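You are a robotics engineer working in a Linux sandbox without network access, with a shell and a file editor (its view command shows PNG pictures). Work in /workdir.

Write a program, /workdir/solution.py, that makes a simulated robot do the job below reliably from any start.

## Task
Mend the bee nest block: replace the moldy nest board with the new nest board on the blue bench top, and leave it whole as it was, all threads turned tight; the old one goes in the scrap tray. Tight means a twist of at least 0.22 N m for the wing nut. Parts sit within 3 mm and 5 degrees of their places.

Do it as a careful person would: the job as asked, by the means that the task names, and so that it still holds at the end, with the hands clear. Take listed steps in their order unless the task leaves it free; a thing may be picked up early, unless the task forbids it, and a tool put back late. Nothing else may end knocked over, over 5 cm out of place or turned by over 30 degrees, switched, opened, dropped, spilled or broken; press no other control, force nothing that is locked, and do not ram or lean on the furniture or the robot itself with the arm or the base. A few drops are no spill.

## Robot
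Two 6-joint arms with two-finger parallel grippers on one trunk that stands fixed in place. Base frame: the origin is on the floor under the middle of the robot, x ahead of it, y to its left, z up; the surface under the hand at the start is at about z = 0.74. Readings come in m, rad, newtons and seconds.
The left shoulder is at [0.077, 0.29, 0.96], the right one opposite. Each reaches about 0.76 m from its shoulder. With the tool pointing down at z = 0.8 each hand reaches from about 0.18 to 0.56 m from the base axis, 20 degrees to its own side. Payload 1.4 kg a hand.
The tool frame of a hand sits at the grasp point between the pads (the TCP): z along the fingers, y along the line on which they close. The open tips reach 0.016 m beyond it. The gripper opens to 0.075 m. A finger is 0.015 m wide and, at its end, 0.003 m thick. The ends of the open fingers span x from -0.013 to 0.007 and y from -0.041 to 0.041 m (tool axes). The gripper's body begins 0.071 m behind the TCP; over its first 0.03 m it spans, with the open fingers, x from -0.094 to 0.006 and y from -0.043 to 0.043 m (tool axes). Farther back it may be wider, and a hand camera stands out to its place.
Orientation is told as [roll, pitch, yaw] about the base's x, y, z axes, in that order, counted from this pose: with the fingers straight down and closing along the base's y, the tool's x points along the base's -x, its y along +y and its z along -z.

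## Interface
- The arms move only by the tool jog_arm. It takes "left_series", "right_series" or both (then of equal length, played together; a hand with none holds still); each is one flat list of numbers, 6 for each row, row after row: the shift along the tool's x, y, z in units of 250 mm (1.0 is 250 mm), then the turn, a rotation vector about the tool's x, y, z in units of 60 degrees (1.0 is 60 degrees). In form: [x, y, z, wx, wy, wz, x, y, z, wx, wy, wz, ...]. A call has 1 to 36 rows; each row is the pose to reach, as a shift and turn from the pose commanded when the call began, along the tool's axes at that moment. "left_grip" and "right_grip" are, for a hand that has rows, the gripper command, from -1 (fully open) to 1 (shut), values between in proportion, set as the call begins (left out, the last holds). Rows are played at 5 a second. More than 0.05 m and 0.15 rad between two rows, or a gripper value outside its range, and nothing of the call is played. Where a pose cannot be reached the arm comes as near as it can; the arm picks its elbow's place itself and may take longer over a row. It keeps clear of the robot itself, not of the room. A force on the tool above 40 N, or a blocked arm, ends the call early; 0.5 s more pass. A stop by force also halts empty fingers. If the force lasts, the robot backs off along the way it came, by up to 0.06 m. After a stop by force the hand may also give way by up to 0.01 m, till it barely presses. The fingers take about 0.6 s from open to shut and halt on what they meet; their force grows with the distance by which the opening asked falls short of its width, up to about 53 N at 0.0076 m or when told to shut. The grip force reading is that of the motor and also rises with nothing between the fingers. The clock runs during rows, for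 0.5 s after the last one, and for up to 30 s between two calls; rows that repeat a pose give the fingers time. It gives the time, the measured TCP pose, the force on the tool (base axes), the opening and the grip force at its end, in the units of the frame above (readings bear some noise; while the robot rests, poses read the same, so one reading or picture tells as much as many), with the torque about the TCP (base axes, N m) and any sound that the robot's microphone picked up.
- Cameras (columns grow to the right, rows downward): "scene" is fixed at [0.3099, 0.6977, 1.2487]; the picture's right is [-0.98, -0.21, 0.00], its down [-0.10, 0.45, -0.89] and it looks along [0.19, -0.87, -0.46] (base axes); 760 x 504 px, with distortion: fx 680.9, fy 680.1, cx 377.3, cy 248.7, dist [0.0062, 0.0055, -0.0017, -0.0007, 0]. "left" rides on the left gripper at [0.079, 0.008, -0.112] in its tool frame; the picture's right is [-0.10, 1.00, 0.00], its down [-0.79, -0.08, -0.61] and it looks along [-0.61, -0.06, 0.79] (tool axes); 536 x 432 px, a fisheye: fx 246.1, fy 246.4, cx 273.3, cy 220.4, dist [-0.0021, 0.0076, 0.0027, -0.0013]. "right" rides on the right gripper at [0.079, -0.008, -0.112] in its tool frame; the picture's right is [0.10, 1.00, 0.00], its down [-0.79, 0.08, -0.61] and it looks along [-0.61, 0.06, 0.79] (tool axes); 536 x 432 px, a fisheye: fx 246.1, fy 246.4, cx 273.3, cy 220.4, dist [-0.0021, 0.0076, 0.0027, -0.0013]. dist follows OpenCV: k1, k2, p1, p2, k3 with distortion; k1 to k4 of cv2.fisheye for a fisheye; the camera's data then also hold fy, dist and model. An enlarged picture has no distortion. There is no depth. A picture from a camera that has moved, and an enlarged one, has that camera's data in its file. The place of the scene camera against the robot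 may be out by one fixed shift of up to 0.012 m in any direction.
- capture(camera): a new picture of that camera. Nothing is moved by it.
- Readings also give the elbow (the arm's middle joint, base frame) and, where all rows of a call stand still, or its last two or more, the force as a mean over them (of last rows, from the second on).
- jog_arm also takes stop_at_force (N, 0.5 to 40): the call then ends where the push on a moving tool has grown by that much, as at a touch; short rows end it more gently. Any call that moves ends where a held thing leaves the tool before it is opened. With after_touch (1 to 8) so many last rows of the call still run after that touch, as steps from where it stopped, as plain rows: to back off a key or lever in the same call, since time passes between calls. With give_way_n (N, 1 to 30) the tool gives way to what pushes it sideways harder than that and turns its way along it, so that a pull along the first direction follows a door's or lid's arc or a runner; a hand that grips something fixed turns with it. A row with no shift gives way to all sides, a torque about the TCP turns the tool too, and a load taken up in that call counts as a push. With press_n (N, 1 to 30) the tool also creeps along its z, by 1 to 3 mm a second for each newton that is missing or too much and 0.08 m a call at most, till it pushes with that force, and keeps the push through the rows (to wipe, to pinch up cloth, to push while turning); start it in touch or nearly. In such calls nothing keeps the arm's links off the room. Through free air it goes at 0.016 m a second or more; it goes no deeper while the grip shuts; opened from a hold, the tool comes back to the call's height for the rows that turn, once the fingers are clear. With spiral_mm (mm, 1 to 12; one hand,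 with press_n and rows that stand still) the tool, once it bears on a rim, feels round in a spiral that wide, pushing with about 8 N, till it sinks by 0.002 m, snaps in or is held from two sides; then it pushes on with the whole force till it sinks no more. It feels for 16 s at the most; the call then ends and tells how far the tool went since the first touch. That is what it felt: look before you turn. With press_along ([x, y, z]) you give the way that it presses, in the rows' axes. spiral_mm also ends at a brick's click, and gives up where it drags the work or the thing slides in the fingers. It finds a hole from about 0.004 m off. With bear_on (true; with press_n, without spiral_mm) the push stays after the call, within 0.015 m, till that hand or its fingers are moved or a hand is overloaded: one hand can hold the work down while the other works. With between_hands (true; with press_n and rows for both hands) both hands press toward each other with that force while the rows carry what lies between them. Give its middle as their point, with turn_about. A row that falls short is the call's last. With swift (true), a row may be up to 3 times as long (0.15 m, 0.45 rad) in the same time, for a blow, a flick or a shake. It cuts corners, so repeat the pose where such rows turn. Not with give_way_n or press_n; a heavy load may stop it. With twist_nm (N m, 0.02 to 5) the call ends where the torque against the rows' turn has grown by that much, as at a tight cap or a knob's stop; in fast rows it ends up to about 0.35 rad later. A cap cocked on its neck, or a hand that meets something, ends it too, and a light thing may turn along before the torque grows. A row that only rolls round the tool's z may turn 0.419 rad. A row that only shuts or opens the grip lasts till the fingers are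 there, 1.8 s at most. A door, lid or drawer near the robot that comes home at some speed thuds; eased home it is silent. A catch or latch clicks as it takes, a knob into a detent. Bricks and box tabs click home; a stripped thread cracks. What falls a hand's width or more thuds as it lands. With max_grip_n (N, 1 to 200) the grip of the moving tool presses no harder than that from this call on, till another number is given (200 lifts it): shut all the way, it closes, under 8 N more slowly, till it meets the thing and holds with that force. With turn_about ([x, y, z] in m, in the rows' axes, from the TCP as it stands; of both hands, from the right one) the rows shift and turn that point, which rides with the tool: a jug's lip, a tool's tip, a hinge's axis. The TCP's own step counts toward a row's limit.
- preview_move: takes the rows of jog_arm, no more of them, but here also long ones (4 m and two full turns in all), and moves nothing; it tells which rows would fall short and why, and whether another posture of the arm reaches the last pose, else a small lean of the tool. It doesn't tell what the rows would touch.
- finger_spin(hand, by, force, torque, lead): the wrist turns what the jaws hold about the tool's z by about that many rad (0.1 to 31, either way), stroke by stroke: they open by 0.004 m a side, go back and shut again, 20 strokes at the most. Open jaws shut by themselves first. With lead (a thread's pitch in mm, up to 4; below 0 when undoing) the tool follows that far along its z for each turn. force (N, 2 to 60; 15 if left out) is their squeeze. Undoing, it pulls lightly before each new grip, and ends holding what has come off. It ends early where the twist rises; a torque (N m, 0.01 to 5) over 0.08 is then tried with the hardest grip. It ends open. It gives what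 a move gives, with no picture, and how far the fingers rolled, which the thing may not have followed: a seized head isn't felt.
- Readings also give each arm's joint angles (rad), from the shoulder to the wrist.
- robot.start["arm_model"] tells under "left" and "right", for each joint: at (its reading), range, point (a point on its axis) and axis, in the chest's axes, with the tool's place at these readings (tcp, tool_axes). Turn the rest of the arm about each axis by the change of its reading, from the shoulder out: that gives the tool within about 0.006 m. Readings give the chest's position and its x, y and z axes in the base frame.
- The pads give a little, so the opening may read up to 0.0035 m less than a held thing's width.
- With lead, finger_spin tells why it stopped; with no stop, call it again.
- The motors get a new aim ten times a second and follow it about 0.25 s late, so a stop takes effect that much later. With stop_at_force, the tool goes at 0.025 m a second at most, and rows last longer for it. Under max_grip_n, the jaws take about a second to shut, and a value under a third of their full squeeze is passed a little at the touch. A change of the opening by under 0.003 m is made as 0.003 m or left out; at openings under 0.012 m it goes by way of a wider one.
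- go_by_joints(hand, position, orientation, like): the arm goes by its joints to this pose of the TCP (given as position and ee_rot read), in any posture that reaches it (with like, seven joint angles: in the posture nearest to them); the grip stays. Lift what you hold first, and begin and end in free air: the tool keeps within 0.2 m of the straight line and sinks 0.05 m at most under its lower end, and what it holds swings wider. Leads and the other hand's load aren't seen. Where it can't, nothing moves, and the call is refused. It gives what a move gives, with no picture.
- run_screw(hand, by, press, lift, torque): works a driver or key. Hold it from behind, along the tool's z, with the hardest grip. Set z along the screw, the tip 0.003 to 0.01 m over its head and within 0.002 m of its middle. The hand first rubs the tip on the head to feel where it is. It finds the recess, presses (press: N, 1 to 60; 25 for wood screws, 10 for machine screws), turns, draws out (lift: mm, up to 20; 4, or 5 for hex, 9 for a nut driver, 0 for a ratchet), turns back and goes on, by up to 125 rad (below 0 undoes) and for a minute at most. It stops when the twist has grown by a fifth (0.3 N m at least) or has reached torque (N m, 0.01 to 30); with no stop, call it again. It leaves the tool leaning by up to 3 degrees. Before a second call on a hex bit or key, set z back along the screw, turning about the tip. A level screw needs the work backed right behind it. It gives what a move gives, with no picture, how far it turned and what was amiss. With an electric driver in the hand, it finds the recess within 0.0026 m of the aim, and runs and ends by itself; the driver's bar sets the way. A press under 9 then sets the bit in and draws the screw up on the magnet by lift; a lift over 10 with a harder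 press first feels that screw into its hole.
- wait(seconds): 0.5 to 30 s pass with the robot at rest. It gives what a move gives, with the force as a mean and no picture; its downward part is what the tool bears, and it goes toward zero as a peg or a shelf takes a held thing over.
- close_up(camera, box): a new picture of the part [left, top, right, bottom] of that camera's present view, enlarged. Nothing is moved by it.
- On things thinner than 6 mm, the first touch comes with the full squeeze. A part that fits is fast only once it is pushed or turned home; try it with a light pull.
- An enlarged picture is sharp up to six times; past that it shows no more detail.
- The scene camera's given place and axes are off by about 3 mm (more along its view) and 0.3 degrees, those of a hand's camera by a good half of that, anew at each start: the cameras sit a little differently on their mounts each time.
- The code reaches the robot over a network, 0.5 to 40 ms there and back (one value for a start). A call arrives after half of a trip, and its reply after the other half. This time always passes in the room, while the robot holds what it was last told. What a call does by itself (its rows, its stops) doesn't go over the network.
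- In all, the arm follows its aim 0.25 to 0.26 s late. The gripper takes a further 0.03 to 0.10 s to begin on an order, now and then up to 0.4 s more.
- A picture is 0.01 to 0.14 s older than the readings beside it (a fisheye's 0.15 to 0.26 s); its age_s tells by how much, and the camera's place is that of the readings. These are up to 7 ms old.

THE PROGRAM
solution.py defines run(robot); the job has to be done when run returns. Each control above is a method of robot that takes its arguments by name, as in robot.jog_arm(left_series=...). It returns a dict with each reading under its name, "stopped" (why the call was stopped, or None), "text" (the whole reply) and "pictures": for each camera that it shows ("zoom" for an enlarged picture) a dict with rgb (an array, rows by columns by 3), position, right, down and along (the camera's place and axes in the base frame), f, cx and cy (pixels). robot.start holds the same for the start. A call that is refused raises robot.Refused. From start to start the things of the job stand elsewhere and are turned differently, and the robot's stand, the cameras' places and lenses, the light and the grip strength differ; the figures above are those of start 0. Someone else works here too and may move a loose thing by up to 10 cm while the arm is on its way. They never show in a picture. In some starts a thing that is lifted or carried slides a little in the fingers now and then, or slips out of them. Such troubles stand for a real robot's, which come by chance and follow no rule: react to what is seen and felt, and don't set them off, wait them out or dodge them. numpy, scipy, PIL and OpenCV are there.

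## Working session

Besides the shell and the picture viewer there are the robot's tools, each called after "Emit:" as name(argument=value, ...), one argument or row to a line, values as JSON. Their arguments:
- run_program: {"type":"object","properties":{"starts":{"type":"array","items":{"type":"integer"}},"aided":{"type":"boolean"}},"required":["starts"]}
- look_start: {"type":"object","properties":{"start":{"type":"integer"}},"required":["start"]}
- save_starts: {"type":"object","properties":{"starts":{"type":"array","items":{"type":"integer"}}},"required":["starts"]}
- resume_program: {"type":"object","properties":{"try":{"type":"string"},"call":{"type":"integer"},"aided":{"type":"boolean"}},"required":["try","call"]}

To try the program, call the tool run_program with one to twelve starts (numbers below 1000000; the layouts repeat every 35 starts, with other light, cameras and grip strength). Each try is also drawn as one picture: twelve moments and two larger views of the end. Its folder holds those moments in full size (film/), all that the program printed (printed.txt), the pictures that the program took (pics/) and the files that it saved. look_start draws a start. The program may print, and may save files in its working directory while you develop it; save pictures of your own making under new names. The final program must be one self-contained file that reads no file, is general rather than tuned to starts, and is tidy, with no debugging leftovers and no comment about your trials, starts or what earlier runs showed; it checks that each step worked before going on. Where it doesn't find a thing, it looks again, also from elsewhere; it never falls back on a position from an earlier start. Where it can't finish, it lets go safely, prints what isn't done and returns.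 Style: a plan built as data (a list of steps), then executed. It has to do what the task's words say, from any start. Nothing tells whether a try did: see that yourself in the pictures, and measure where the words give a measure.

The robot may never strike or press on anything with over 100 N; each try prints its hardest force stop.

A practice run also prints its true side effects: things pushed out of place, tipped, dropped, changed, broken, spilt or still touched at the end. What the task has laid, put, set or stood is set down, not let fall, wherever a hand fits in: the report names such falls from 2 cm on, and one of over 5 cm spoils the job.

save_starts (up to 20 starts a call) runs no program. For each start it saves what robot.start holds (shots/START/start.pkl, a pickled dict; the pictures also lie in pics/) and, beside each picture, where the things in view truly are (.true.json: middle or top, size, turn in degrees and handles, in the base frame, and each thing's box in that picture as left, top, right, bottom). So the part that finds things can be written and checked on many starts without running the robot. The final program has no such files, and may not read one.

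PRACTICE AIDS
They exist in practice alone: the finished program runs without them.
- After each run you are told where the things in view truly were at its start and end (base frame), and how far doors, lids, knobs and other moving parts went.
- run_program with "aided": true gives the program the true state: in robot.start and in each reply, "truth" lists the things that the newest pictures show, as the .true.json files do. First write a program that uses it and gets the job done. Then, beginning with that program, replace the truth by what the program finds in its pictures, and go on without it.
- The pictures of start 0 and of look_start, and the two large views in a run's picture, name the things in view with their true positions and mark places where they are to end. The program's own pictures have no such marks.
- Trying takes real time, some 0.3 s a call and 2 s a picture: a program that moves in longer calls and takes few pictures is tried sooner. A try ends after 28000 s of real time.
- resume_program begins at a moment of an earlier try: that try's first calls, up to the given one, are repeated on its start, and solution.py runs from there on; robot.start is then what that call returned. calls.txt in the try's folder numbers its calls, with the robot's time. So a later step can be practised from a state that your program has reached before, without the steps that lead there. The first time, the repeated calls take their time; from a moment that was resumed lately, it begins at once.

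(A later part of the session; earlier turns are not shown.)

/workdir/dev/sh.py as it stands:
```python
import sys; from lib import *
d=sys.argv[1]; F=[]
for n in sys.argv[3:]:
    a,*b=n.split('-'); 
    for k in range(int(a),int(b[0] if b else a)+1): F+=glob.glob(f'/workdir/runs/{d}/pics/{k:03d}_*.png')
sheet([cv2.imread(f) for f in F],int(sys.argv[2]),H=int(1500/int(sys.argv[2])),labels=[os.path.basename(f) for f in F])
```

Emit:
run_program(
  starts=[235,236,237,238,239,240,241,242,243,244,245,246],
)

```text
start 235: the program ran to its end; ended at 1522 s after 924 calls; force stops 0; side effects: none; picture: runs/045_start235/film.png
truly, at the start (base frame, m): nest board middle [0.505, -0.065, 0.769], turned -30.0 degrees; nest board middle [0.505, -0.065, 0.784], turned -30.0 degrees; nest board middle [0.428, 0.141, 0.747], turned -96.0 degrees; nest board middle [0.505, -0.065, 0.814], turned -30.0 degrees; nest board middle [0.505, -0.065, 0.829], turned -30.0 degrees; roof board middle [0.505, -0.065, 0.845], turned -30.0 degrees; wing nut middle [0.476, -0.115, 0.862], turned -30.0 degrees; wing nut middle [0.534, -0.015, 0.862], turned -30.0 degrees; moldy nest board middle [0.505, -0.065, 0.799], turned -30.0 degrees; scrap tray top [0.539, -0.292, 0.744], turned -73.0 degrees; nest block foot middle [0.505, -0.065, 0.804], turned -30.0 degrees; scrap tray middle [0.539, -0.292, 0.751], turned -73.0 degrees; escape cone middle [0.37, -0.5, 0.766], turned -90.0 degrees
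truly, at the end (base frame, m): nest board middle [0.505, -0.066, 0.769], turned -30.0 degrees; nest board middle [0.505, -0.066, 0.784], turned -30.0 degrees; nest board middle [0.505, -0.066, 0.799], turned 150.0 degrees; nest board middle [0.504, -0.066, 0.814], turned -30.0 degrees; nest board middle [0.505, -0.066, 0.829], turned -30.0 degrees; roof board middle [0.505, -0.066, 0.844], turned -30.0 degrees; wing nut middle [0.476, -0.116, 0.862], turned 104.0 degrees; wing nut middle [0.534, -0.016, 0.862], turned 38.0 degrees; moldy nest board middle [0.539, -0.292, 0.751], turned -73.0 degrees; scrap tray top [0.539, -0.292, 0.744], turned -73.0 degrees; escape cone middle [0.37, -0.5, 0.766], turned -90.0 degrees; escape cone middle [0.37, -0.57, 0.766], turned -90.0 degrees; mini hive roof middle [0.42, 0.55, 0.755], turned -90.0 degrees; mini frame middle [0.6, 0.477, 0.795], turned -90.0 degrees; frame feeder middle [0.6, 0.432, 0.795], turned -90.0 degrees; mini frame middle [0.6, 0.522, 0.795], turned -90.0 degrees
done: find the things on the bench
done: tell which board is moldy
done: note where the block stands
done: bring the block within easy reach
done: take off wing nut 1
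done: take off wing nut 2
done: lay the roof aside
done: lay nest board 5 aside
done: lay nest board 4 aside
done: put the moldy board in the scrap tray
trying to put the new nest board on the block: the new nest board is not where it was
done: put the new nest board on the block
done: put nest board 4 on the block
done: put nest board 5 on the block
done: put the roof on the block
done: screw wing nut 1 on
done: screw wing nut 2 on
done: tighten wing nut 1
done: tighten wing nut 2
done: check that wing nut 1 is still tight
done: check that wing nut 2 is still tight
done: put the block back in its place
done: look the block over
done: take the hands away
The nest block is mended.

start 236: the program ran to its end; ended at 1999 s after 1318 calls; force stops 0; side effects: none; picture: runs/045_start236/film.png
truly, at the start (base frame, m): nest board middle [0.505, 0.035, 0.769], turned -30.0 degrees; nest board middle [0.505, 0.035, 0.784], turned -30.0 degrees; nest board middle [0.493, 0.258, 0.747], turned 59.0 degrees; nest board middle [0.505, 0.035, 0.814], turned -30.0 degrees; nest board middle [0.505, 0.035, 0.829], turned -30.0 degrees; roof board middle [0.505, 0.035, 0.845], turned -30.0 degrees; wing nut middle [0.476, -0.015, 0.862], turned -30.0 degrees; wing nut middle [0.534, 0.085, 0.862], turned -30.0 degrees; moldy nest board middle [0.505, 0.035, 0.799], turned -30.0 degrees; scrap tray top [0.563, -0.239, 0.744], turned -58.0 degrees; nest block foot middle [0.505, 0.035, 0.804], turned -30.0 degrees; escape cone middle [0.37, -0.4, 0.766], turned -90.0 degrees; scrap tray middle [0.563, -0.239, 0.751], turned -58.0 degrees
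truly, at the end (base frame, m): nest board middle [0.506, 0.035, 0.769], turned -30.0 degrees; nest board middle [0.506, 0.036, 0.784], turned -30.0 degrees; nest board middle [0.506, 0.036, 0.799], turned -30.0 degrees; nest board middle [0.506, 0.036, 0.814], turned -30.0 degrees; nest board middle [0.506, 0.036, 0.829], turned -30.0 degrees; roof board middle [0.506, 0.035, 0.844], turned -30.0 degrees; wing nut middle [0.478, -0.015, 0.862], turned 104.0 degrees; wing nut middle [0.534, 0.086, 0.862], turned 47.0 degrees; moldy nest board middle [0.567, -0.241, 0.751], turned -58.0 degrees; scrap tray top [0.563, -0.239, 0.744], turned -58.0 degrees; escape cone middle [0.37, -0.4, 0.766], turned -90.0 degrees; escape cone middle [0.37, -0.47, 0.766], turned -90.0 degrees; mini hive roof middle [0.42, 0.65, 0.755], turned -90.0 degrees; short batten middle [0.557, -0.427, 0.749], turned 0.0 degrees; short batten middle [0.557, -0.48, 0.749], turned 0.0 degrees
done: find the things on the bench
done: tell which board is moldy
done: note where the block stands
done: bring the block within easy reach
done: take off wing nut 1
done: take off wing nut 2
trying to lay the roof aside: the right arm stopped short: stopped in row 9 (right hand): the held thing left the tool; the commanded pose is now the measured one
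done: lay the roof aside
done: lay nest board 5 aside
done: lay nest board 4 aside
done: put the moldy board in the scrap tray
done: put the new nest board on the block
trying to put nest board 4 on the block: the right arm stopped short: stopped in row 8 (right hand): the held thing left the tool; the commanded pose is now the measured one
done: put nest board 4 on the block
done: put nest board 5 on the block
done: put the roof on the block
done: screw wing nut 1 on
trying to screw wing nut 2 on: wing nut 2 is not where it was
trying to screw wing nut 2 on: the fingers missed wing nut 2
trying to screw wing nut 2 on: the right arm stopped short: stopped in row 5 (right hand): the held thing left the tool; the commanded pose is now the measured one
trying to screw wing nut 2 on: the fingers missed wing nut 2
trying to screw wing nut 2 on: wing nut 2 is not where it was
trying to screw wing nut 2 on: wing nut 2 is not where it was
trying to screw wing nut 2 on: the fingers missed wing nut 2
trying to screw wing nut 2 on: the fingers missed wing nut 2
done: screw wing nut 2 on
done: tighten wing nut 1
done: tighten wing nut 2
done: check that wing nut 1 is still tight
done: check that wing nut 2 is still tight
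done: put the block back in its place
done: look the block over
done: take the hands away
The nest block is mended.

start 237: the program ran to its end; ended at 1357 s after 820 calls; force stops 0; side effects: none; picture: runs/045_start237/film.png
truly, at the start (base frame, m): nest board middle [0.405, -0.065, 0.769], turned -30.0 degrees; nest board middle [0.405, -0.065, 0.784], turned -30.0 degrees; nest board middle [0.525, 0.129, 0.747], turned 83.0 degrees; nest board middle [0.405, -0.065, 0.814], turned -30.0 degrees; nest board middle [0.405, -0.065, 0.829], turned -30.0 degrees; roof board middle [0.405, -0.065, 0.845], turned -30.0 degrees; wing nut middle [0.376, -0.115, 0.862], turned -30.0 degrees; wing nut middle [0.434, -0.015, 0.862], turned -30.0 degrees; moldy nest board middle [0.405, -0.065, 0.799], turned -30.0 degrees; scrap tray top [0.493, -0.326, 0.744], turned -88.0 degrees; nest block foot middle [0.405, -0.065, 0.804], turned -30.0 degrees; scrap tray middle [0.493, -0.326, 0.751], turned -88.0 degrees; escape cone middle [0.27, -0.5, 0.766], turned -90.0 degrees; escape cone middle [0.27, -0.57, 0.766], turned -90.0 degrees; short batten middle [0.457, -0.527, 0.749], turned 0.0 degrees; short batten middle [0.457, -0.58, 0.749], turned 0.0 degrees
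truly, at the end (base frame, m): nest board middle [0.406, -0.065, 0.769], turned -30.0 degrees; nest board middle [0.406, -0.065, 0.784], turned -30.0 degrees; nest board middle [0.406, -0.065, 0.799], turned -30.0 degrees; nest board middle [0.407, -0.065, 0.814], turned -30.0 degrees; nest board middle [0.406, -0.065, 0.829], turned -30.0 degrees; roof board middle [0.407, -0.065, 0.844], turned -30.0 degrees; wing nut middle [0.377, -0.115, 0.862], turned 87.0 degrees; wing nut middle [0.436, -0.015, 0.862], turned -75.0 degrees; moldy nest board middle [0.493, -0.326, 0.751], turned -88.0 degrees; scrap tray top [0.493, -0.326, 0.744], turned -88.0 degrees; escape cone middle [0.27, -0.5, 0.766], turned -90.0 degrees; escape cone middle [0.27, -0.57, 0.766], turned -90.0 degrees; mini hive roof middle [0.32, 0.55, 0.755], turned -90.0 degrees; mini frame middle [0.5, 0.477, 0.795], turned -90.0 degrees; frame feeder middle [0.5, 0.432, 0.795], turned -90.0 degrees; short batten middle [0.457, -0.527, 0.749], turned 0.0 degrees
done: find the things on the bench
done: tell which board is moldy
done: note where the block stands
done: bring the block within easy reach
done: take off wing nut 1
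done: take off wing nut 2
done: lay the roof aside
done: lay nest board 5 aside
done: lay nest board 4 aside
done: put the moldy board in the scrap tray
done: put the new nest board on the block
done: put nest board 4 on the block
done: put nest board 5 on the block
done: put the roof on the block
done: screw wing nut 1 on
done: screw wing nut 2 on
done: tighten wing nut 1
done: tighten wing nut 2
done: check that wing nut 1 is still tight
done: check that wing nut 2 is still tight
done: put the block back in its place
done: look the block over
done: take the hands away
The nest block is mended.

start 238: the program ran to its end; ended at 1453 s after 875 calls; force stops 0; side effects: none; picture: runs/045_start238/film.png
truly, at the start (base frame, m): nest board middle [0.455, 0.035, 0.769], turned -30.0 degrees; nest board middle [0.455, 0.035, 0.784], turned -30.0 degrees; nest board middle [0.544, 0.271, 0.747], turned 87.0 degrees; nest board middle [0.455, 0.035, 0.814], turned -30.0 degrees; nest board middle [0.455, 0.035, 0.829], turned -30.0 degrees; roof board middle [0.455, 0.035, 0.845], turned -30.0 degrees; wing nut middle [0.426, -0.015, 0.862], turned -30.0 degrees; wing nut middle [0.484, 0.085, 0.862], turned -30.0 degrees; moldy nest board middle [0.455, 0.035, 0.799], turned -30.0 degrees; scrap tray top [0.462, -0.227, 0.744], turned -79.0 degrees; nest block foot middle [0.455, 0.035, 0.804], turned -30.0 degrees; scrap tray middle [0.462, -0.227, 0.751], turned -79.0 degrees; escape cone middle [0.32, -0.4, 0.766], turned -90.0 degrees
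truly, at the end (base frame, m): nest board middle [0.455, 0.034, 0.769], turned -30.0 degrees; nest board middle [0.454, 0.034, 0.784], turned -30.0 degrees; nest board middle [0.455, 0.034, 0.799], turned -30.0 degrees; nest board middle [0.455, 0.035, 0.814], turned -30.0 degrees; nest board middle [0.455, 0.035, 0.829], turned -30.0 degrees; roof board middle [0.455, 0.034, 0.844], turned -30.0 degrees; wing nut middle [0.426, -0.016, 0.862], turned 105.0 degrees; wing nut middle [0.483, 0.085, 0.862], turned 38.0 degrees; moldy nest board middle [0.463, -0.228, 0.751], turned -79.0 degrees; scrap tray top [0.462, -0.227, 0.744], turned -79.0 degrees; escape cone middle [0.32, -0.4, 0.766], turned -90.0 degrees; escape cone middle [0.32, -0.47, 0.766], turned -90.0 degrees; mini hive roof middle [0.37, 0.65, 0.755], turned -90.0 degrees; short batten middle [0.507, -0.427, 0.749], turned 0.0 degrees; short batten middle [0.507, -0.48, 0.749], turned 0.0 degrees; scrap tray middle [0.462, -0.227, 0.751], turned -79.0 degrees
done: find the things on the bench
done: tell which board is moldy
done: note where the block stands
done: bring the block within easy reach
done: take off wing nut 1
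done: take off wing nut 2
done: lay the roof aside
done: lay nest board 5 aside
done: lay nest board 4 aside
done: put the moldy board in the scrap tray
done: put the new nest board on the block
done: put nest board 4 on the block
done: put nest board 5 on the block
done: put the roof on the block
done: screw wing nut 1 on
done: screw wing nut 2 on
done: tighten wing nut 1
done: tighten wing nut 2
done: check that wing nut 1 is still tight
done: check that wing nut 2 is still tight
done: put the block back in its place
done: look the block over
done: take the hands away
The nest block is mended.

start 239: the program ran to its end; ended at 1542 s after 965 calls; force stops 0; side effects: none; picture: runs/045_start239/film.png
truly, at the start (base frame, m): nest board middle [0.455, 0.035, 0.769], turned -30.0 degrees; nest board middle [0.455, 0.035, 0.784], turned -30.0 degrees; nest board middle [0.506, 0.238, 0.747], turned -162.0 degrees; nest board middle [0.455, 0.035, 0.814], turned -30.0 degrees; nest board middle [0.455, 0.035, 0.829], turned -30.0 degrees; roof board middle [0.455, 0.035, 0.845], turned -30.0 degrees; wing nut middle [0.426, -0.015, 0.862], turned -30.0 degrees; wing nut middle [0.484, 0.085, 0.862], turned -30.0 degrees; moldy nest board middle [0.455, 0.035, 0.799], turned -30.0 degrees; scrap tray top [0.419, -0.233, 0.744], turned -67.0 degrees; scrap tray middle [0.419, -0.233, 0.751], turned -67.0 degrees; nest block foot middle [0.455, 0.035, 0.804], turned -30.0 degrees; escape cone middle [0.32, -0.4, 0.766], turned -90.0 degrees; escape cone middle [0.32, -0.47, 0.766], turned -90.0 degrees; short batten middle [0.507, -0.427, 0.749], turned 0.0 degrees
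truly, at the end (base frame, m): nest board middle [0.455, 0.035, 0.769], turned -30.0 degrees; nest board middle [0.455, 0.035, 0.784], turned -30.0 degrees; nest board middle [0.455, 0.035, 0.799], turned 150.0 degrees; nest board middle [0.455, 0.035, 0.814], turned -29.0 degrees; nest board middle [0.455, 0.035, 0.829], turned -29.0 degrees; roof board middle [0.455, 0.035, 0.844], turned -29.0 degrees; wing nut middle [0.426, -0.016, 0.862], turned 109.0 degrees; wing nut middle [0.483, 0.085, 0.862], turned 44.0 degrees; moldy nest board middle [0.419, -0.236, 0.751], turned -67.0 degrees; scrap tray top [0.419, -0.233, 0.744], turned -67.0 degrees; escape cone middle [0.32, -0.4, 0.766], turned -90.0 degrees; escape cone middle [0.32, -0.47, 0.766], turned -90.0 degrees; scrap tray middle [0.419, -0.233, 0.751], turned -67.0 degrees; mini hive roof middle [0.37, 0.65, 0.755], turned -90.0 degrees; short batten middle [0.507, -0.427, 0.749], turned 0.0 degrees; short batten middle [0.507, -0.48, 0.749], turned 0.0 degrees
done: find the things on the bench
done: tell which board is moldy
done: note where the block stands
done: bring the block within easy reach
done: take off wing nut 1
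done: take off wing nut 2
done: lay the roof aside
done: lay nest board 5 aside
done: lay nest board 4 aside
done: put the moldy board in the scrap tray
done: put the new nest board on the block
done: put nest board 4 on the block
done: put nest board 5 on the block
done: put the roof on the block
done: screw wing nut 1 on
done: screw wing nut 2 on
done: tighten wing nut 1
done: tighten wing nut 2
done: check that wing nut 1 is still tight
done: check that wing nut 2 is still tight
done: put the block back in its place
done: look the block over
done: take the hands away
The nest block is mended.

start 240: the program ran to its end; ended at 1352 s after 841 calls; force stops 0; side effects: none; picture: runs/045_start240/film.png
truly, at the start (base frame, m): nest board middle [0.405, -0.065, 0.769], turned -30.0 degrees; nest board middle [0.405, -0.065, 0.784], turned -30.0 degrees; nest board middle [0.559, 0.11, 0.747], turned -12.0 degrees; nest board middle [0.405, -0.065, 0.814], turned -30.0 degrees; nest board middle [0.405, -0.065, 0.829], turned -30.0 degrees; roof board middle [0.405, -0.065, 0.845], turned -30.0 degrees; wing nut middle [0.376, -0.115, 0.862], turned -30.0 degrees; wing nut middle [0.434, -0.015, 0.862], turned -30.0 degrees; moldy nest board middle [0.405, -0.065, 0.799], turned -30.0 degrees; scrap tray top [0.434, -0.299, 0.744], turned -58.0 degrees; nest block foot middle [0.405, -0.065, 0.804], turned -30.0 degrees; scrap tray middle [0.434, -0.299, 0.751], turned -58.0 degrees; escape cone middle [0.27, -0.5, 0.766], turned -90.0 degrees
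truly, at the end (base frame, m): nest board middle [0.405, -0.064, 0.769], turned -30.0 degrees; nest board middle [0.405, -0.064, 0.784], turned -30.0 degrees; nest board middle [0.405, -0.064, 0.799], turned -30.0 degrees; nest board middle [0.406, -0.064, 0.814], turned -30.0 degrees; nest board middle [0.406, -0.064, 0.829], turned -30.0 degrees; roof board middle [0.406, -0.064, 0.844], turned -30.0 degrees; wing nut middle [0.377, -0.114, 0.862], turned -74.0 degrees; wing nut middle [0.434, -0.014, 0.862], turned -70.0 degrees; moldy nest board middle [0.432, -0.299, 0.751], turned -58.0 degrees; scrap tray top [0.434, -0.299, 0.744], turned -58.0 degrees; escape cone middle [0.27, -0.5, 0.766], turned -90.0 degrees; escape cone middle [0.27, -0.57, 0.766], turned -90.0 degrees; mini hive roof middle [0.32, 0.55, 0.755], turned -90.0 degrees; mini frame middle [0.5, 0.477, 0.795], turned -90.0 degrees; frame feeder middle [0.5, 0.432, 0.795], turned -90.0 degrees; scrap tray middle [0.434, -0.299, 0.751], turned -58.0 degrees
done: find the things on the bench
done: tell which board is moldy
done: note where the block stands
done: bring the block within easy reach
done: take off wing nut 1
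done: take off wing nut 2
done: lay the roof aside
done: lay nest board 5 aside
done: lay nest board 4 aside
done: put the moldy board in the scrap tray
done: put the new nest board on the block
done: put nest board 4 on the block
done: put nest board 5 on the block
done: put the roof on the block
done: screw wing nut 1 on
done: screw wing nut 2 on
done: tighten wing nut 1
done: tighten wing nut 2
done: check that wing nut 1 is still tight
done: check that wing nut 2 is still tight
done: put the block back in its place
done: look the block over
done: take the hands away
The nest block is mended.

start 241: the program ran to its end; ended at 1458 s after 877 calls; force stops 0; side effects: none; picture: runs/045_start241/film.png
truly, at the start (base frame, m): nest board middle [0.405, -0.065, 0.769], turned -30.0 degrees; nest board middle [0.405, -0.065, 0.784], turned -30.0 degrees; nest board middle [0.446, 0.136, 0.747], turned 102.0 degrees; nest board middle [0.405, -0.065, 0.814], turned -30.0 degrees; nest board middle [0.405, -0.065, 0.829], turned -30.0 degrees; roof board middle [0.405, -0.065, 0.845], turned -30.0 degrees; wing nut middle [0.376, -0.115, 0.862], turned -30.0 degrees; wing nut middle [0.434, -0.015, 0.862], turned -30.0 degrees; moldy nest board middle [0.405, -0.065, 0.799], turned -30.0 degrees; scrap tray top [0.356, -0.339, 0.744], turned -80.0 degrees; nest block foot middle [0.405, -0.065, 0.804], turned -30.0 degrees; scrap tray middle [0.356, -0.339, 0.751], turned -80.0 degrees; escape cone middle [0.27, -0.5, 0.766], turned -90.0 degrees
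truly, at the end (base frame, m): nest board middle [0.405, -0.064, 0.769], turned -30.0 degrees; nest board middle [0.405, -0.064, 0.784], turned -30.0 degrees; nest board middle [0.405, -0.063, 0.799], turned -30.0 degrees; nest board middle [0.406, -0.064, 0.814], turned -30.0 degrees; nest board middle [0.406, -0.064, 0.829], turned -30.0 degrees; roof board middle [0.405, -0.064, 0.844], turned -30.0 degrees; wing nut middle [0.376, -0.115, 0.862], turned 96.0 degrees; wing nut middle [0.434, -0.014, 0.862], turned -71.0 degrees; moldy nest board middle [0.355, -0.339, 0.751], turned -80.0 degrees; scrap tray top [0.356, -0.339, 0.744], turned -80.0 degrees; escape cone middle [0.27, -0.5, 0.766], turned -90.0 degrees; escape cone middle [0.27, -0.57, 0.766], turned -90.0 degrees; scrap tray middle [0.356, -0.339, 0.751], turned -80.0 degrees; mini hive roof middle [0.32, 0.55, 0.755], turned -90.0 degrees; mini frame middle [0.5, 0.477, 0.795], turned -90.0 degrees; frame feeder middle [0.5, 0.432, 0.795], turned -90.0 degrees
done: find the things on the bench
done: tell which board is moldy
done: note where the block stands
done: bring the block within easy reach
done: take off wing nut 1
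done: take off wing nut 2
done: lay the roof aside
done: lay nest board 5 aside
done: lay nest board 4 aside
done: put the moldy board in the scrap tray
done: put the new nest board on the block
done: put nest board 4 on the block
done: put nest board 5 on the block
done: put the roof on the block
done: screw wing nut 1 on
done: screw wing nut 2 on
done: tighten wing nut 1
done: tighten wing nut 2
done: check that wing nut 1 is still tight
done: check that wing nut 2 is still tight
done: put the block back in its place
done: look the block over
done: take the hands away
The nest block is mended.

start 242: the program ran to its end; ended at 1343 s after 825 calls; force stops 0; side effects: none; picture: runs/045_start242/film.png
truly, at the start (base frame, m): nest board middle [0.405, 0.085, 0.769], turned -30.0 degrees; nest board middle [0.405, 0.085, 0.784], turned -30.0 degrees; nest board middle [0.509, 0.315, 0.747], turned -133.0 degrees; nest board middle [0.405, 0.085, 0.814], turned -30.0 degrees; nest board middle [0.405, 0.085, 0.829], turned -30.0 degrees; roof board middle [0.405, 0.085, 0.845], turned -30.0 degrees; wing nut middle [0.376, 0.035, 0.862], turned -30.0 degrees; wing nut middle [0.434, 0.135, 0.862], turned -30.0 degrees; moldy nest board middle [0.405, 0.085, 0.799], turned -30.0 degrees; scrap tray top [0.462, -0.165, 0.744], turned -92.0 degrees; nest block foot middle [0.405, 0.085, 0.804], turned -30.0 degrees; scrap tray middle [0.462, -0.165, 0.751], turned -92.0 degrees; escape cone middle [0.27, -0.35, 0.766], turned -90.0 degrees; frame feeder middle [0.5, 0.582, 0.795], turned -90.0 degrees
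truly, at the end (base frame, m): nest board middle [0.406, 0.087, 0.769], turned -30.0 degrees; nest board middle [0.406, 0.087, 0.784], turned -30.0 degrees; nest board middle [0.405, 0.087, 0.799], turned 150.0 degrees; nest board middle [0.405, 0.087, 0.814], turned -30.0 degrees; nest board middle [0.405, 0.087, 0.829], turned -30.0 degrees; roof board middle [0.405, 0.087, 0.844], turned -30.0 degrees; wing nut middle [0.377, 0.036, 0.862], turned 32.0 degrees; wing nut middle [0.435, 0.137, 0.862], turned 58.0 degrees; moldy nest board middle [0.462, -0.166, 0.751], turned -91.0 degrees; scrap tray top [0.462, -0.165, 0.744], turned -92.0 degrees; escape cone middle [0.27, -0.42, 0.766], turned -90.0 degrees; escape cone middle [0.27, -0.35, 0.766], turned -90.0 degrees; short batten middle [0.457, -0.43, 0.749], turned 0.0 degrees; short batten middle [0.457, -0.377, 0.749], turned 0.0 degrees; mini hive roof middle [0.32, 0.7, 0.755], turned -90.0 degrees; frame feeder middle [0.5, 0.582, 0.795], turned -90.0 degrees
done: find the things on the bench
done: tell which board is moldy
done: note where the block stands
done: bring the block within easy reach
done: take off wing nut 1
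done: take off wing nut 2
done: lay the roof aside
done: lay nest board 5 aside
done: lay nest board 4 aside
done: put the moldy board in the scrap tray
done: put the new nest board on the block
done: put nest board 4 on the block
done: put nest board 5 on the block
done: put the roof on the block
done: screw wing nut 1 on
done: screw wing nut 2 on
done: tighten wing nut 1
done: tighten wing nut 2
done: check that wing nut 1 is still tight
done: check that wing nut 2 is still tight
done: put the block back in its place
done: look the block over
done: take the hands away
The nest block is mended.

start 243: the program ran to its end; ended at 1344 s after 845 calls; force stops 0; side effects: none; picture: runs/045_start243/film.png
truly, at the start (base frame, m): nest board middle [0.455, 0.085, 0.769], turned -30.0 degrees; nest board middle [0.455, 0.085, 0.784], turned -30.0 degrees; nest board middle [0.519, 0.395, 0.747], turned -173.0 degrees; nest board middle [0.455, 0.085, 0.814], turned -30.0 degrees; nest board middle [0.455, 0.085, 0.829], turned -30.0 degrees; roof board middle [0.455, 0.085, 0.845], turned -30.0 degrees; wing nut middle [0.426, 0.035, 0.862], turned -30.0 degrees; wing nut middle [0.484, 0.135, 0.862], turned -30.0 degrees; moldy nest board middle [0.455, 0.085, 0.799], turned -30.0 degrees; scrap tray top [0.428, -0.175, 0.744], turned -106.0 degrees; scrap tray middle [0.428, -0.175, 0.751], turned -106.0 degrees; nest block foot middle [0.455, 0.085, 0.804], turned -30.0 degrees; escape cone middle [0.32, -0.35, 0.766], turned -90.0 degrees; escape cone middle [0.32, -0.42, 0.766], turned -90.0 degrees
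truly, at the end (base frame, m): nest board middle [0.457, 0.085, 0.769], turned -30.0 degrees; nest board middle [0.457, 0.085, 0.784], turned -30.0 degrees; nest board middle [0.457, 0.084, 0.799], turned 150.0 degrees; nest board middle [0.456, 0.085, 0.814], turned -30.0 degrees; nest board middle [0.456, 0.085, 0.829], turned -30.0 degrees; roof board middle [0.456, 0.085, 0.844], turned -30.0 degrees; wing nut middle [0.428, 0.035, 0.862], turned 32.0 degrees; wing nut middle [0.486, 0.135, 0.862], turned 54.0 degrees; moldy nest board middle [0.429, -0.178, 0.751], turned -106.0 degrees; scrap tray top [0.428, -0.175, 0.744], turned -106.0 degrees; escape cone middle [0.32, -0.42, 0.766], turned -90.0 degrees; escape cone middle [0.32, -0.35, 0.766], turned -90.0 degrees; short batten middle [0.507, -0.43, 0.749], turned 0.0 degrees; short batten middle [0.507, -0.377, 0.749], turned 0.0 degrees; scrap tray middle [0.428, -0.175, 0.751], turned -106.0 degrees; mini hive roof middle [0.37, 0.7, 0.755], turned -90.0 degrees
done: find the things on the bench
done: tell which board is moldy
done: note where the block stands
done: bring the block within easy reach
done: take off wing nut 1
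done: take off wing nut 2
done: lay the roof aside
done: lay nest board 5 aside
done: lay nest board 4 aside
done: put the moldy board in the scrap tray
done: put the new nest board on the block
done: put nest board 4 on the block
done: put nest board 5 on the block
done: put the roof on the block
trying to screw wing nut 1 on: wing nut 1 is not where it was
done: screw wing nut 1 on
done: screw wing nut 2 on
done: tighten wing nut 1
done: tighten wing nut 2
done: check that wing nut 1 is still tight
done: check that wing nut 2 is still tight
done: put the block back in its place
done: look the block over
done: take the hands away
The nest block is mended.

start 244: the program ran to its end; ended at 1452 s after 883 calls; force stops 0; side effects: none; picture: runs/045_start244/film.png
truly, at the start (base frame, m): nest board middle [0.405, 0.035, 0.769], turned -30.0 degrees; nest board middle [0.405, 0.035, 0.784], turned -30.0 degrees; nest board middle [0.37, 0.234, 0.747], turned 103.0 degrees; nest board middle [0.405, 0.035, 0.814], turned -30.0 degrees; nest board middle [0.405, 0.035, 0.829], turned -30.0 degrees; roof board middle [0.405, 0.035, 0.845], turned -30.0 degrees; wing nut middle [0.376, -0.015, 0.862], turned -30.0 degrees; wing nut middle [0.434, 0.085, 0.862], turned -30.0 degrees; moldy nest board middle [0.405, 0.035, 0.799], turned -30.0 degrees; scrap tray top [0.371, -0.246, 0.744], turned -66.0 degrees; nest block foot middle [0.405, 0.035, 0.804], turned -30.0 degrees; scrap tray middle [0.371, -0.246, 0.751], turned -66.0 degrees; escape cone middle [0.27, -0.4, 0.766], turned -90.0 degrees; leaflet middle [0.689, 0.01, 0.873], turned -91.0 degrees; escape cone middle [0.27, -0.47, 0.766], turned -90.0 degrees
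truly, at the end (base frame, m): nest board middle [0.406, 0.035, 0.769], turned -30.0 degrees; nest board middle [0.406, 0.036, 0.784], turned -30.0 degrees; nest board middle [0.406, 0.036, 0.799], turned 150.0 degrees; nest board middle [0.406, 0.036, 0.814], turned -30.0 degrees; nest board middle [0.406, 0.036, 0.829], turned -30.0 degrees; roof board middle [0.406, 0.036, 0.844], turned -30.0 degrees; wing nut middle [0.377, -0.015, 0.862], turned 107.0 degrees; wing nut middle [0.435, 0.085, 0.862], turned 44.0 degrees; moldy nest board middle [0.371, -0.246, 0.751], turned -66.0 degrees; scrap tray top [0.371, -0.246, 0.744], turned -66.0 degrees; escape cone middle [0.27, -0.4, 0.766], turned -90.0 degrees; escape cone middle [0.27, -0.47, 0.766], turned -90.0 degrees; scrap tray middle [0.371, -0.246, 0.751], turned -66.0 degrees; short batten middle [0.457, -0.427, 0.749], turned 0.0 degrees; short batten middle [0.457, -0.48, 0.749], turned 0.0 degrees; mini hive roof middle [0.32, 0.65, 0.755], turned -90.0 degrees
done: find the things on the bench
done: tell which board is moldy
done: note where the block stands
done: bring the block within easy reach
done: take off wing nut 1
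done: take off wing nut 2
done: lay the roof aside
done: lay nest board 5 aside
done: lay nest board 4 aside
done: put the moldy board in the scrap tray
done: put the new nest board on the block
done: put nest board 4 on the block
done: put nest board 5 on the block
done: put the roof on the block
done: screw wing nut 1 on
done: screw wing nut 2 on
done: tighten wing nut 1
done: tighten wing nut 2
done: check that wing nut 1 is still tight
done: check that wing nut 2 is still tight
done: put the block back in its place
done: look the block over
done: take the hands away
The nest block is mended.

start 245: the program ran to its end; ended at 1607 s after 993 calls; force stops 0; side effects: none; picture: runs/045_start245/film.png
truly, at the start (base frame, m): nest board middle [0.455, 0.035, 0.769], turned -30.0 degrees; nest board middle [0.455, 0.035, 0.784], turned -30.0 degrees; nest board middle [0.565, 0.191, 0.747], turned -88.0 degrees; nest board middle [0.455, 0.035, 0.814], turned -30.0 degrees; nest board middle [0.455, 0.035, 0.829], turned -30.0 degrees; roof board middle [0.455, 0.035, 0.845], turned -30.0 degrees; wing nut middle [0.426, -0.015, 0.862], turned -30.0 degrees; wing nut middle [0.484, 0.085, 0.862], turned -30.0 degrees; moldy nest board middle [0.455, 0.035, 0.799], turned -30.0 degrees; scrap tray top [0.561, -0.2, 0.744], turned -118.0 degrees; nest block foot middle [0.455, 0.035, 0.804], turned -30.0 degrees; escape cone middle [0.32, -0.4, 0.766], turned -90.0 degrees; scrap tray middle [0.561, -0.2, 0.751], turned -118.0 degrees; escape cone middle [0.32, -0.47, 0.766], turned -90.0 degrees; short batten middle [0.507, -0.427, 0.749], turned 0.0 degrees
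truly, at the end (base frame, m): nest board middle [0.455, 0.036, 0.769], turned -30.0 degrees; nest board middle [0.455, 0.036, 0.784], turned -30.0 degrees; nest board middle [0.455, 0.036, 0.799], turned 150.0 degrees; nest board middle [0.455, 0.036, 0.814], turned -30.0 degrees; nest board middle [0.455, 0.036, 0.829], turned -30.0 degrees; roof board middle [0.455, 0.036, 0.844], turned -30.0 degrees; wing nut middle [0.426, -0.014, 0.862], turned 100.0 degrees; wing nut middle [0.484, 0.086, 0.862], turned -144.0 degrees; moldy nest board middle [0.563, -0.203, 0.751], turned -118.0 degrees; scrap tray top [0.561, -0.2, 0.744], turned -118.0 degrees; escape cone middle [0.32, -0.4, 0.766], turned -90.0 degrees; escape cone middle [0.32, -0.47, 0.766], turned -90.0 degrees; mini hive roof middle [0.37, 0.65, 0.755], turned -90.0 degrees; short batten middle [0.507, -0.427, 0.749], turned 0.0 degrees; short batten middle [0.507, -0.48, 0.749], turned 0.0 degrees; frame feeder middle [0.55, 0.532, 0.795], turned -90.0 degrees
done: find the things on the bench
done: tell which board is moldy
done: note where the block stands
done: bring the block within easy reach
done: take off wing nut 1
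done: take off wing nut 2
done: lay the roof aside
done: lay nest board 5 aside
done: lay nest board 4 aside
done: put the moldy board in the scrap tray
done: put the new nest board on the block
done: put nest board 4 on the block
done: put nest board 5 on the block
done: put the roof on the block
done: screw wing nut 1 on
trying to screw wing nut 2 on: wing nut 2 is not down on the roof
trying to screw wing nut 2 on: the block is not where it was
done: screw wing nut 2 on
done: tighten wing nut 1
done: tighten wing nut 2
done: check that wing nut 1 is still tight
done: check that wing nut 2 is still tight
done: put the block back in its place
done: look the block over
done: take the hands away
The nest block is mended.

start 246: the program ran to its end; ended at 1376 s after 840 calls; force stops 0; side effects: none; picture: runs/045_start246/film.png
truly, at the start (base frame, m): nest board middle [0.405, 0.085, 0.769], turned -30.0 degrees; nest board middle [0.405, 0.085, 0.784], turned -30.0 degrees; nest board middle [0.375, 0.272, 0.747], turned 116.0 degrees; nest board middle [0.405, 0.085, 0.814], turned -30.0 degrees; nest board middle [0.405, 0.085, 0.829], turned -30.0 degrees; roof board middle [0.405, 0.085, 0.845], turned -30.0 degrees; wing nut middle [0.376, 0.035, 0.862], turned -30.0 degrees; wing nut middle [0.434, 0.135, 0.862], turned -30.0 degrees; moldy nest board middle [0.405, 0.085, 0.799], turned -30.0 degrees; scrap tray top [0.394, -0.133, 0.744], turned -94.0 degrees; nest block foot middle [0.405, 0.085, 0.804], turned -30.0 degrees; scrap tray middle [0.394, -0.133, 0.751], turned -94.0 degrees; escape cone middle [0.27, -0.35, 0.766], turned -90.0 degrees; escape cone middle [0.27, -0.42, 0.766], turned -90.0 degrees; short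 batten middle [0.457, -0.377, 0.749], turned 0.0 degrees
truly, at the end (base frame, m): nest board middle [0.404, 0.086, 0.769], turned -30.0 degrees; nest board middle [0.404, 0.086, 0.784], turned -30.0 degrees; nest board middle [0.404, 0.087, 0.799], turned 150.0 degrees; nest board middle [0.404, 0.087, 0.814], turned -30.0 degrees; nest board middle [0.404, 0.087, 0.829], turned -30.0 degrees; roof board middle [0.405, 0.087, 0.844], turned -30.0 degrees; wing nut middle [0.375, 0.036, 0.862], turned 23.0 degrees; wing nut middle [0.433, 0.137, 0.862], turned 42.0 degrees; moldy nest board middle [0.393, -0.134, 0.751], turned -94.0 degrees; scrap tray top [0.394, -0.133, 0.744], turned -94.0 degrees; escape cone middle [0.27, -0.42, 0.766], turned -90.0 degrees; escape cone middle [0.27, -0.35, 0.766], turned -90.0 degrees; short batten middle [0.457, -0.43, 0.749], turned 0.0 degrees; short batten middle [0.457, -0.377, 0.749], turned 0.0 degrees; frame feeder middle [0.5, 0.583, 0.795], turned -90.0 degrees; mini hive roof middle [0.32, 0.7, 0.755], turned -90.0 degrees
done: find the things on the bench
done: tell which board is moldy
done: note where the block stands
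done: bring the block within easy reach
done: take off wing nut 1
done: take off wing nut 2
done: lay the roof aside
done: lay nest board 5 aside
done: lay nest board 4 aside
done: put the moldy board in the scrap tray
done: put the new nest board on the block
done: put nest board 4 on the block
done: put nest board 5 on the block
done: put the roof on the block
done: screw wing nut 1 on
done: screw wing nut 2 on
done: tighten wing nut 1
done: tighten wing nut 2
done: check that wing nut 1 is still tight
done: check that wing nut 2 is still tight
done: put the block back in its place
done: look the block over
done: take the hands away
The nest block is mended.
```

View /workdir/runs/045_start245/film.png

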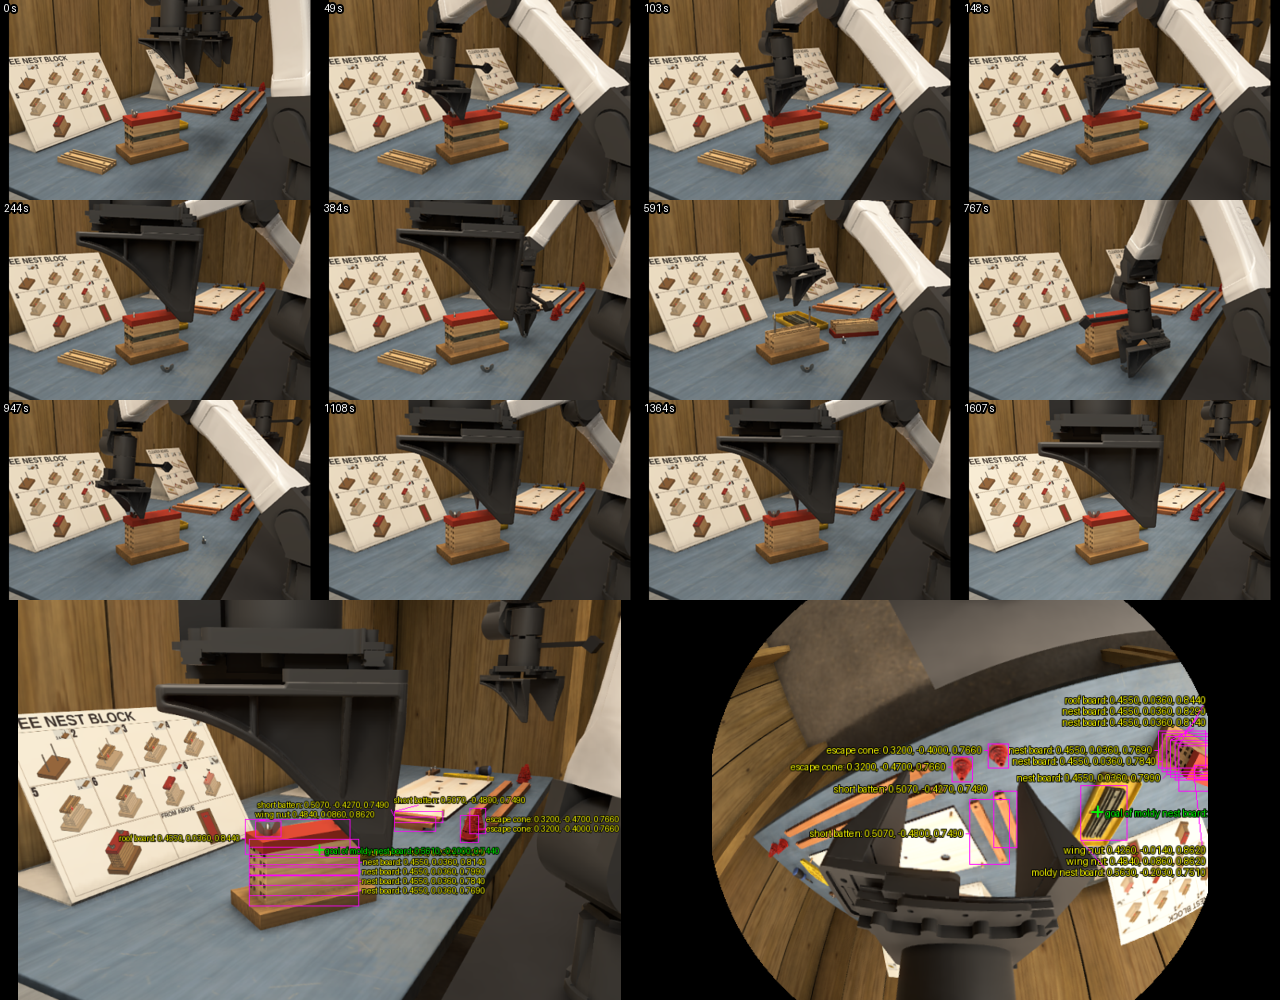

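```bash
cd /workdir/runs; ls 045_start245/pics | wc -l; ls 045_start236/pics | wc -l; ls 045_start245/pics | tail -4; grep -n "go_by_joints\|capture" 045_start245/calls.txt | tail -22 | tr '\n' ';'
```

```text
464
872
989_zoom.json
989_zoom.png
991_zoom.json
991_zoom.png
1:1 0.8 s go_by_joints;3:3 4.8 s go_by_joints;5:5 6.5 s capture;11:11 11.5 s capture;15:15 17.5 s capture;19:19 21.1 s capture;22:22 25.7 s capture;585:585 956.3 s go_by_joints;703:703 1164.7 s go_by_joints;718:718 1183.7 s go_by_joints;725:725 1189.4 s capture;753:753 1227.3 s go_by_joints;760:760 1234.4 s go_by_joints;775:775 1257.8 s go_by_joints;987:987 1601.2 s capture;
```

```bash
cd /workdir/dev; ls ../runs/045_start245/pics | grep png | awk -F_ '$1>690 && $1<790' | tr '\n' ' '; sed -n 695,780p ../runs/045_start245/calls.txt | awk '{printf "%s:%s:%s ",$1,$2,substr($4,1,3)}'; python3 sh.py 045_start245 5 690-790
```

```text
694_zoom.png 700_zoom.png 707_zoom.png 713_zoom.png 720_zoom.png 726_zoom.png 734_zoom.png 741_zoom.png 746_zoom.png 751_zoom.png 757_zoom.png 765_zoom.png 771_zoom.png 772_zoom.png 774_zoom.png 779_zoom.png 780_zoom.png 784_right.png 785_zoom.png 786_zoom.png 788_zoom.png 695:1146.3:jog 696:1150.6:jog 697:1151.9:jog 698:1155.5:jog 699:1155.5:clo 700:1156.9:jog 701:1158.2:jog 702:1164.0:jog 703:1164.7:go_ 704:1165.6:jog 705:1167.3:jog 706:1167.3:clo 707:1169.6:jog 708:1170.5:jog 709:1171.4:jog 710:1173.2:jog 711:1174.9:jog 712:1174.9:clo 713:1175.0:clo 714:1177.7:jog 715:1177.7:clo 716:1179.1:jog 717:1182.9:jog 718:1183.7:go_ 719:1185.0:jog 720:1185.0:clo 721:1185.1:clo 722:1186.2:jog 723:1187.1:jog 724:1189.4:jog 725:1189.4:cap 726:1189.9:clo 727:1190.3:clo 728:1193.0:jog 729:1193.0:clo 730:1195.0:jog 731:1195.1:clo 732:1197.0:jog 733:1197.1:clo 734:1198.5:jog 735:1200.2:jog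 736:1204.3:jog 737:1205.8:jog 738:1207.3:jog 739:1209.1:jog 740:1210.4:jog 741:1212.7:jog 742:1212.7:clo 743:1215.8:jog 744:1215.8:clo 745:1216.0:clo 746:1218.6:jog 747:1220.6:jog 748:1220.6:clo 749:1222.0:jog 750:1223.3:jog 751:1224.6:jog 752:1226.5:jog 753:1227.3:go_ 754:1228.6:jog 755:1228.6:clo 756:1230.2:jog 757:1230.2:clo 758:1231.7:jog 759:1233.7:jog 760:1234.4:go_ 761:1235.7:jog 762:1235.8:clo 763:1237.6:jog 764:1237.6:clo 765:1239.1:jog 766:1240.4:jog 767:1244.9:jog 768:1246.2:jog 769:1249.7:jog 770:1249.7:clo 771:1249.8:clo 772:1251.7:jog 773:1253.0:jog 774:1257.1:jog 775:1257.8:go_ 776:1258.7:jog 777:1260.0:jog 778:1260.0:clo 779:1262.3:jog 780:1264.7:jog 
```

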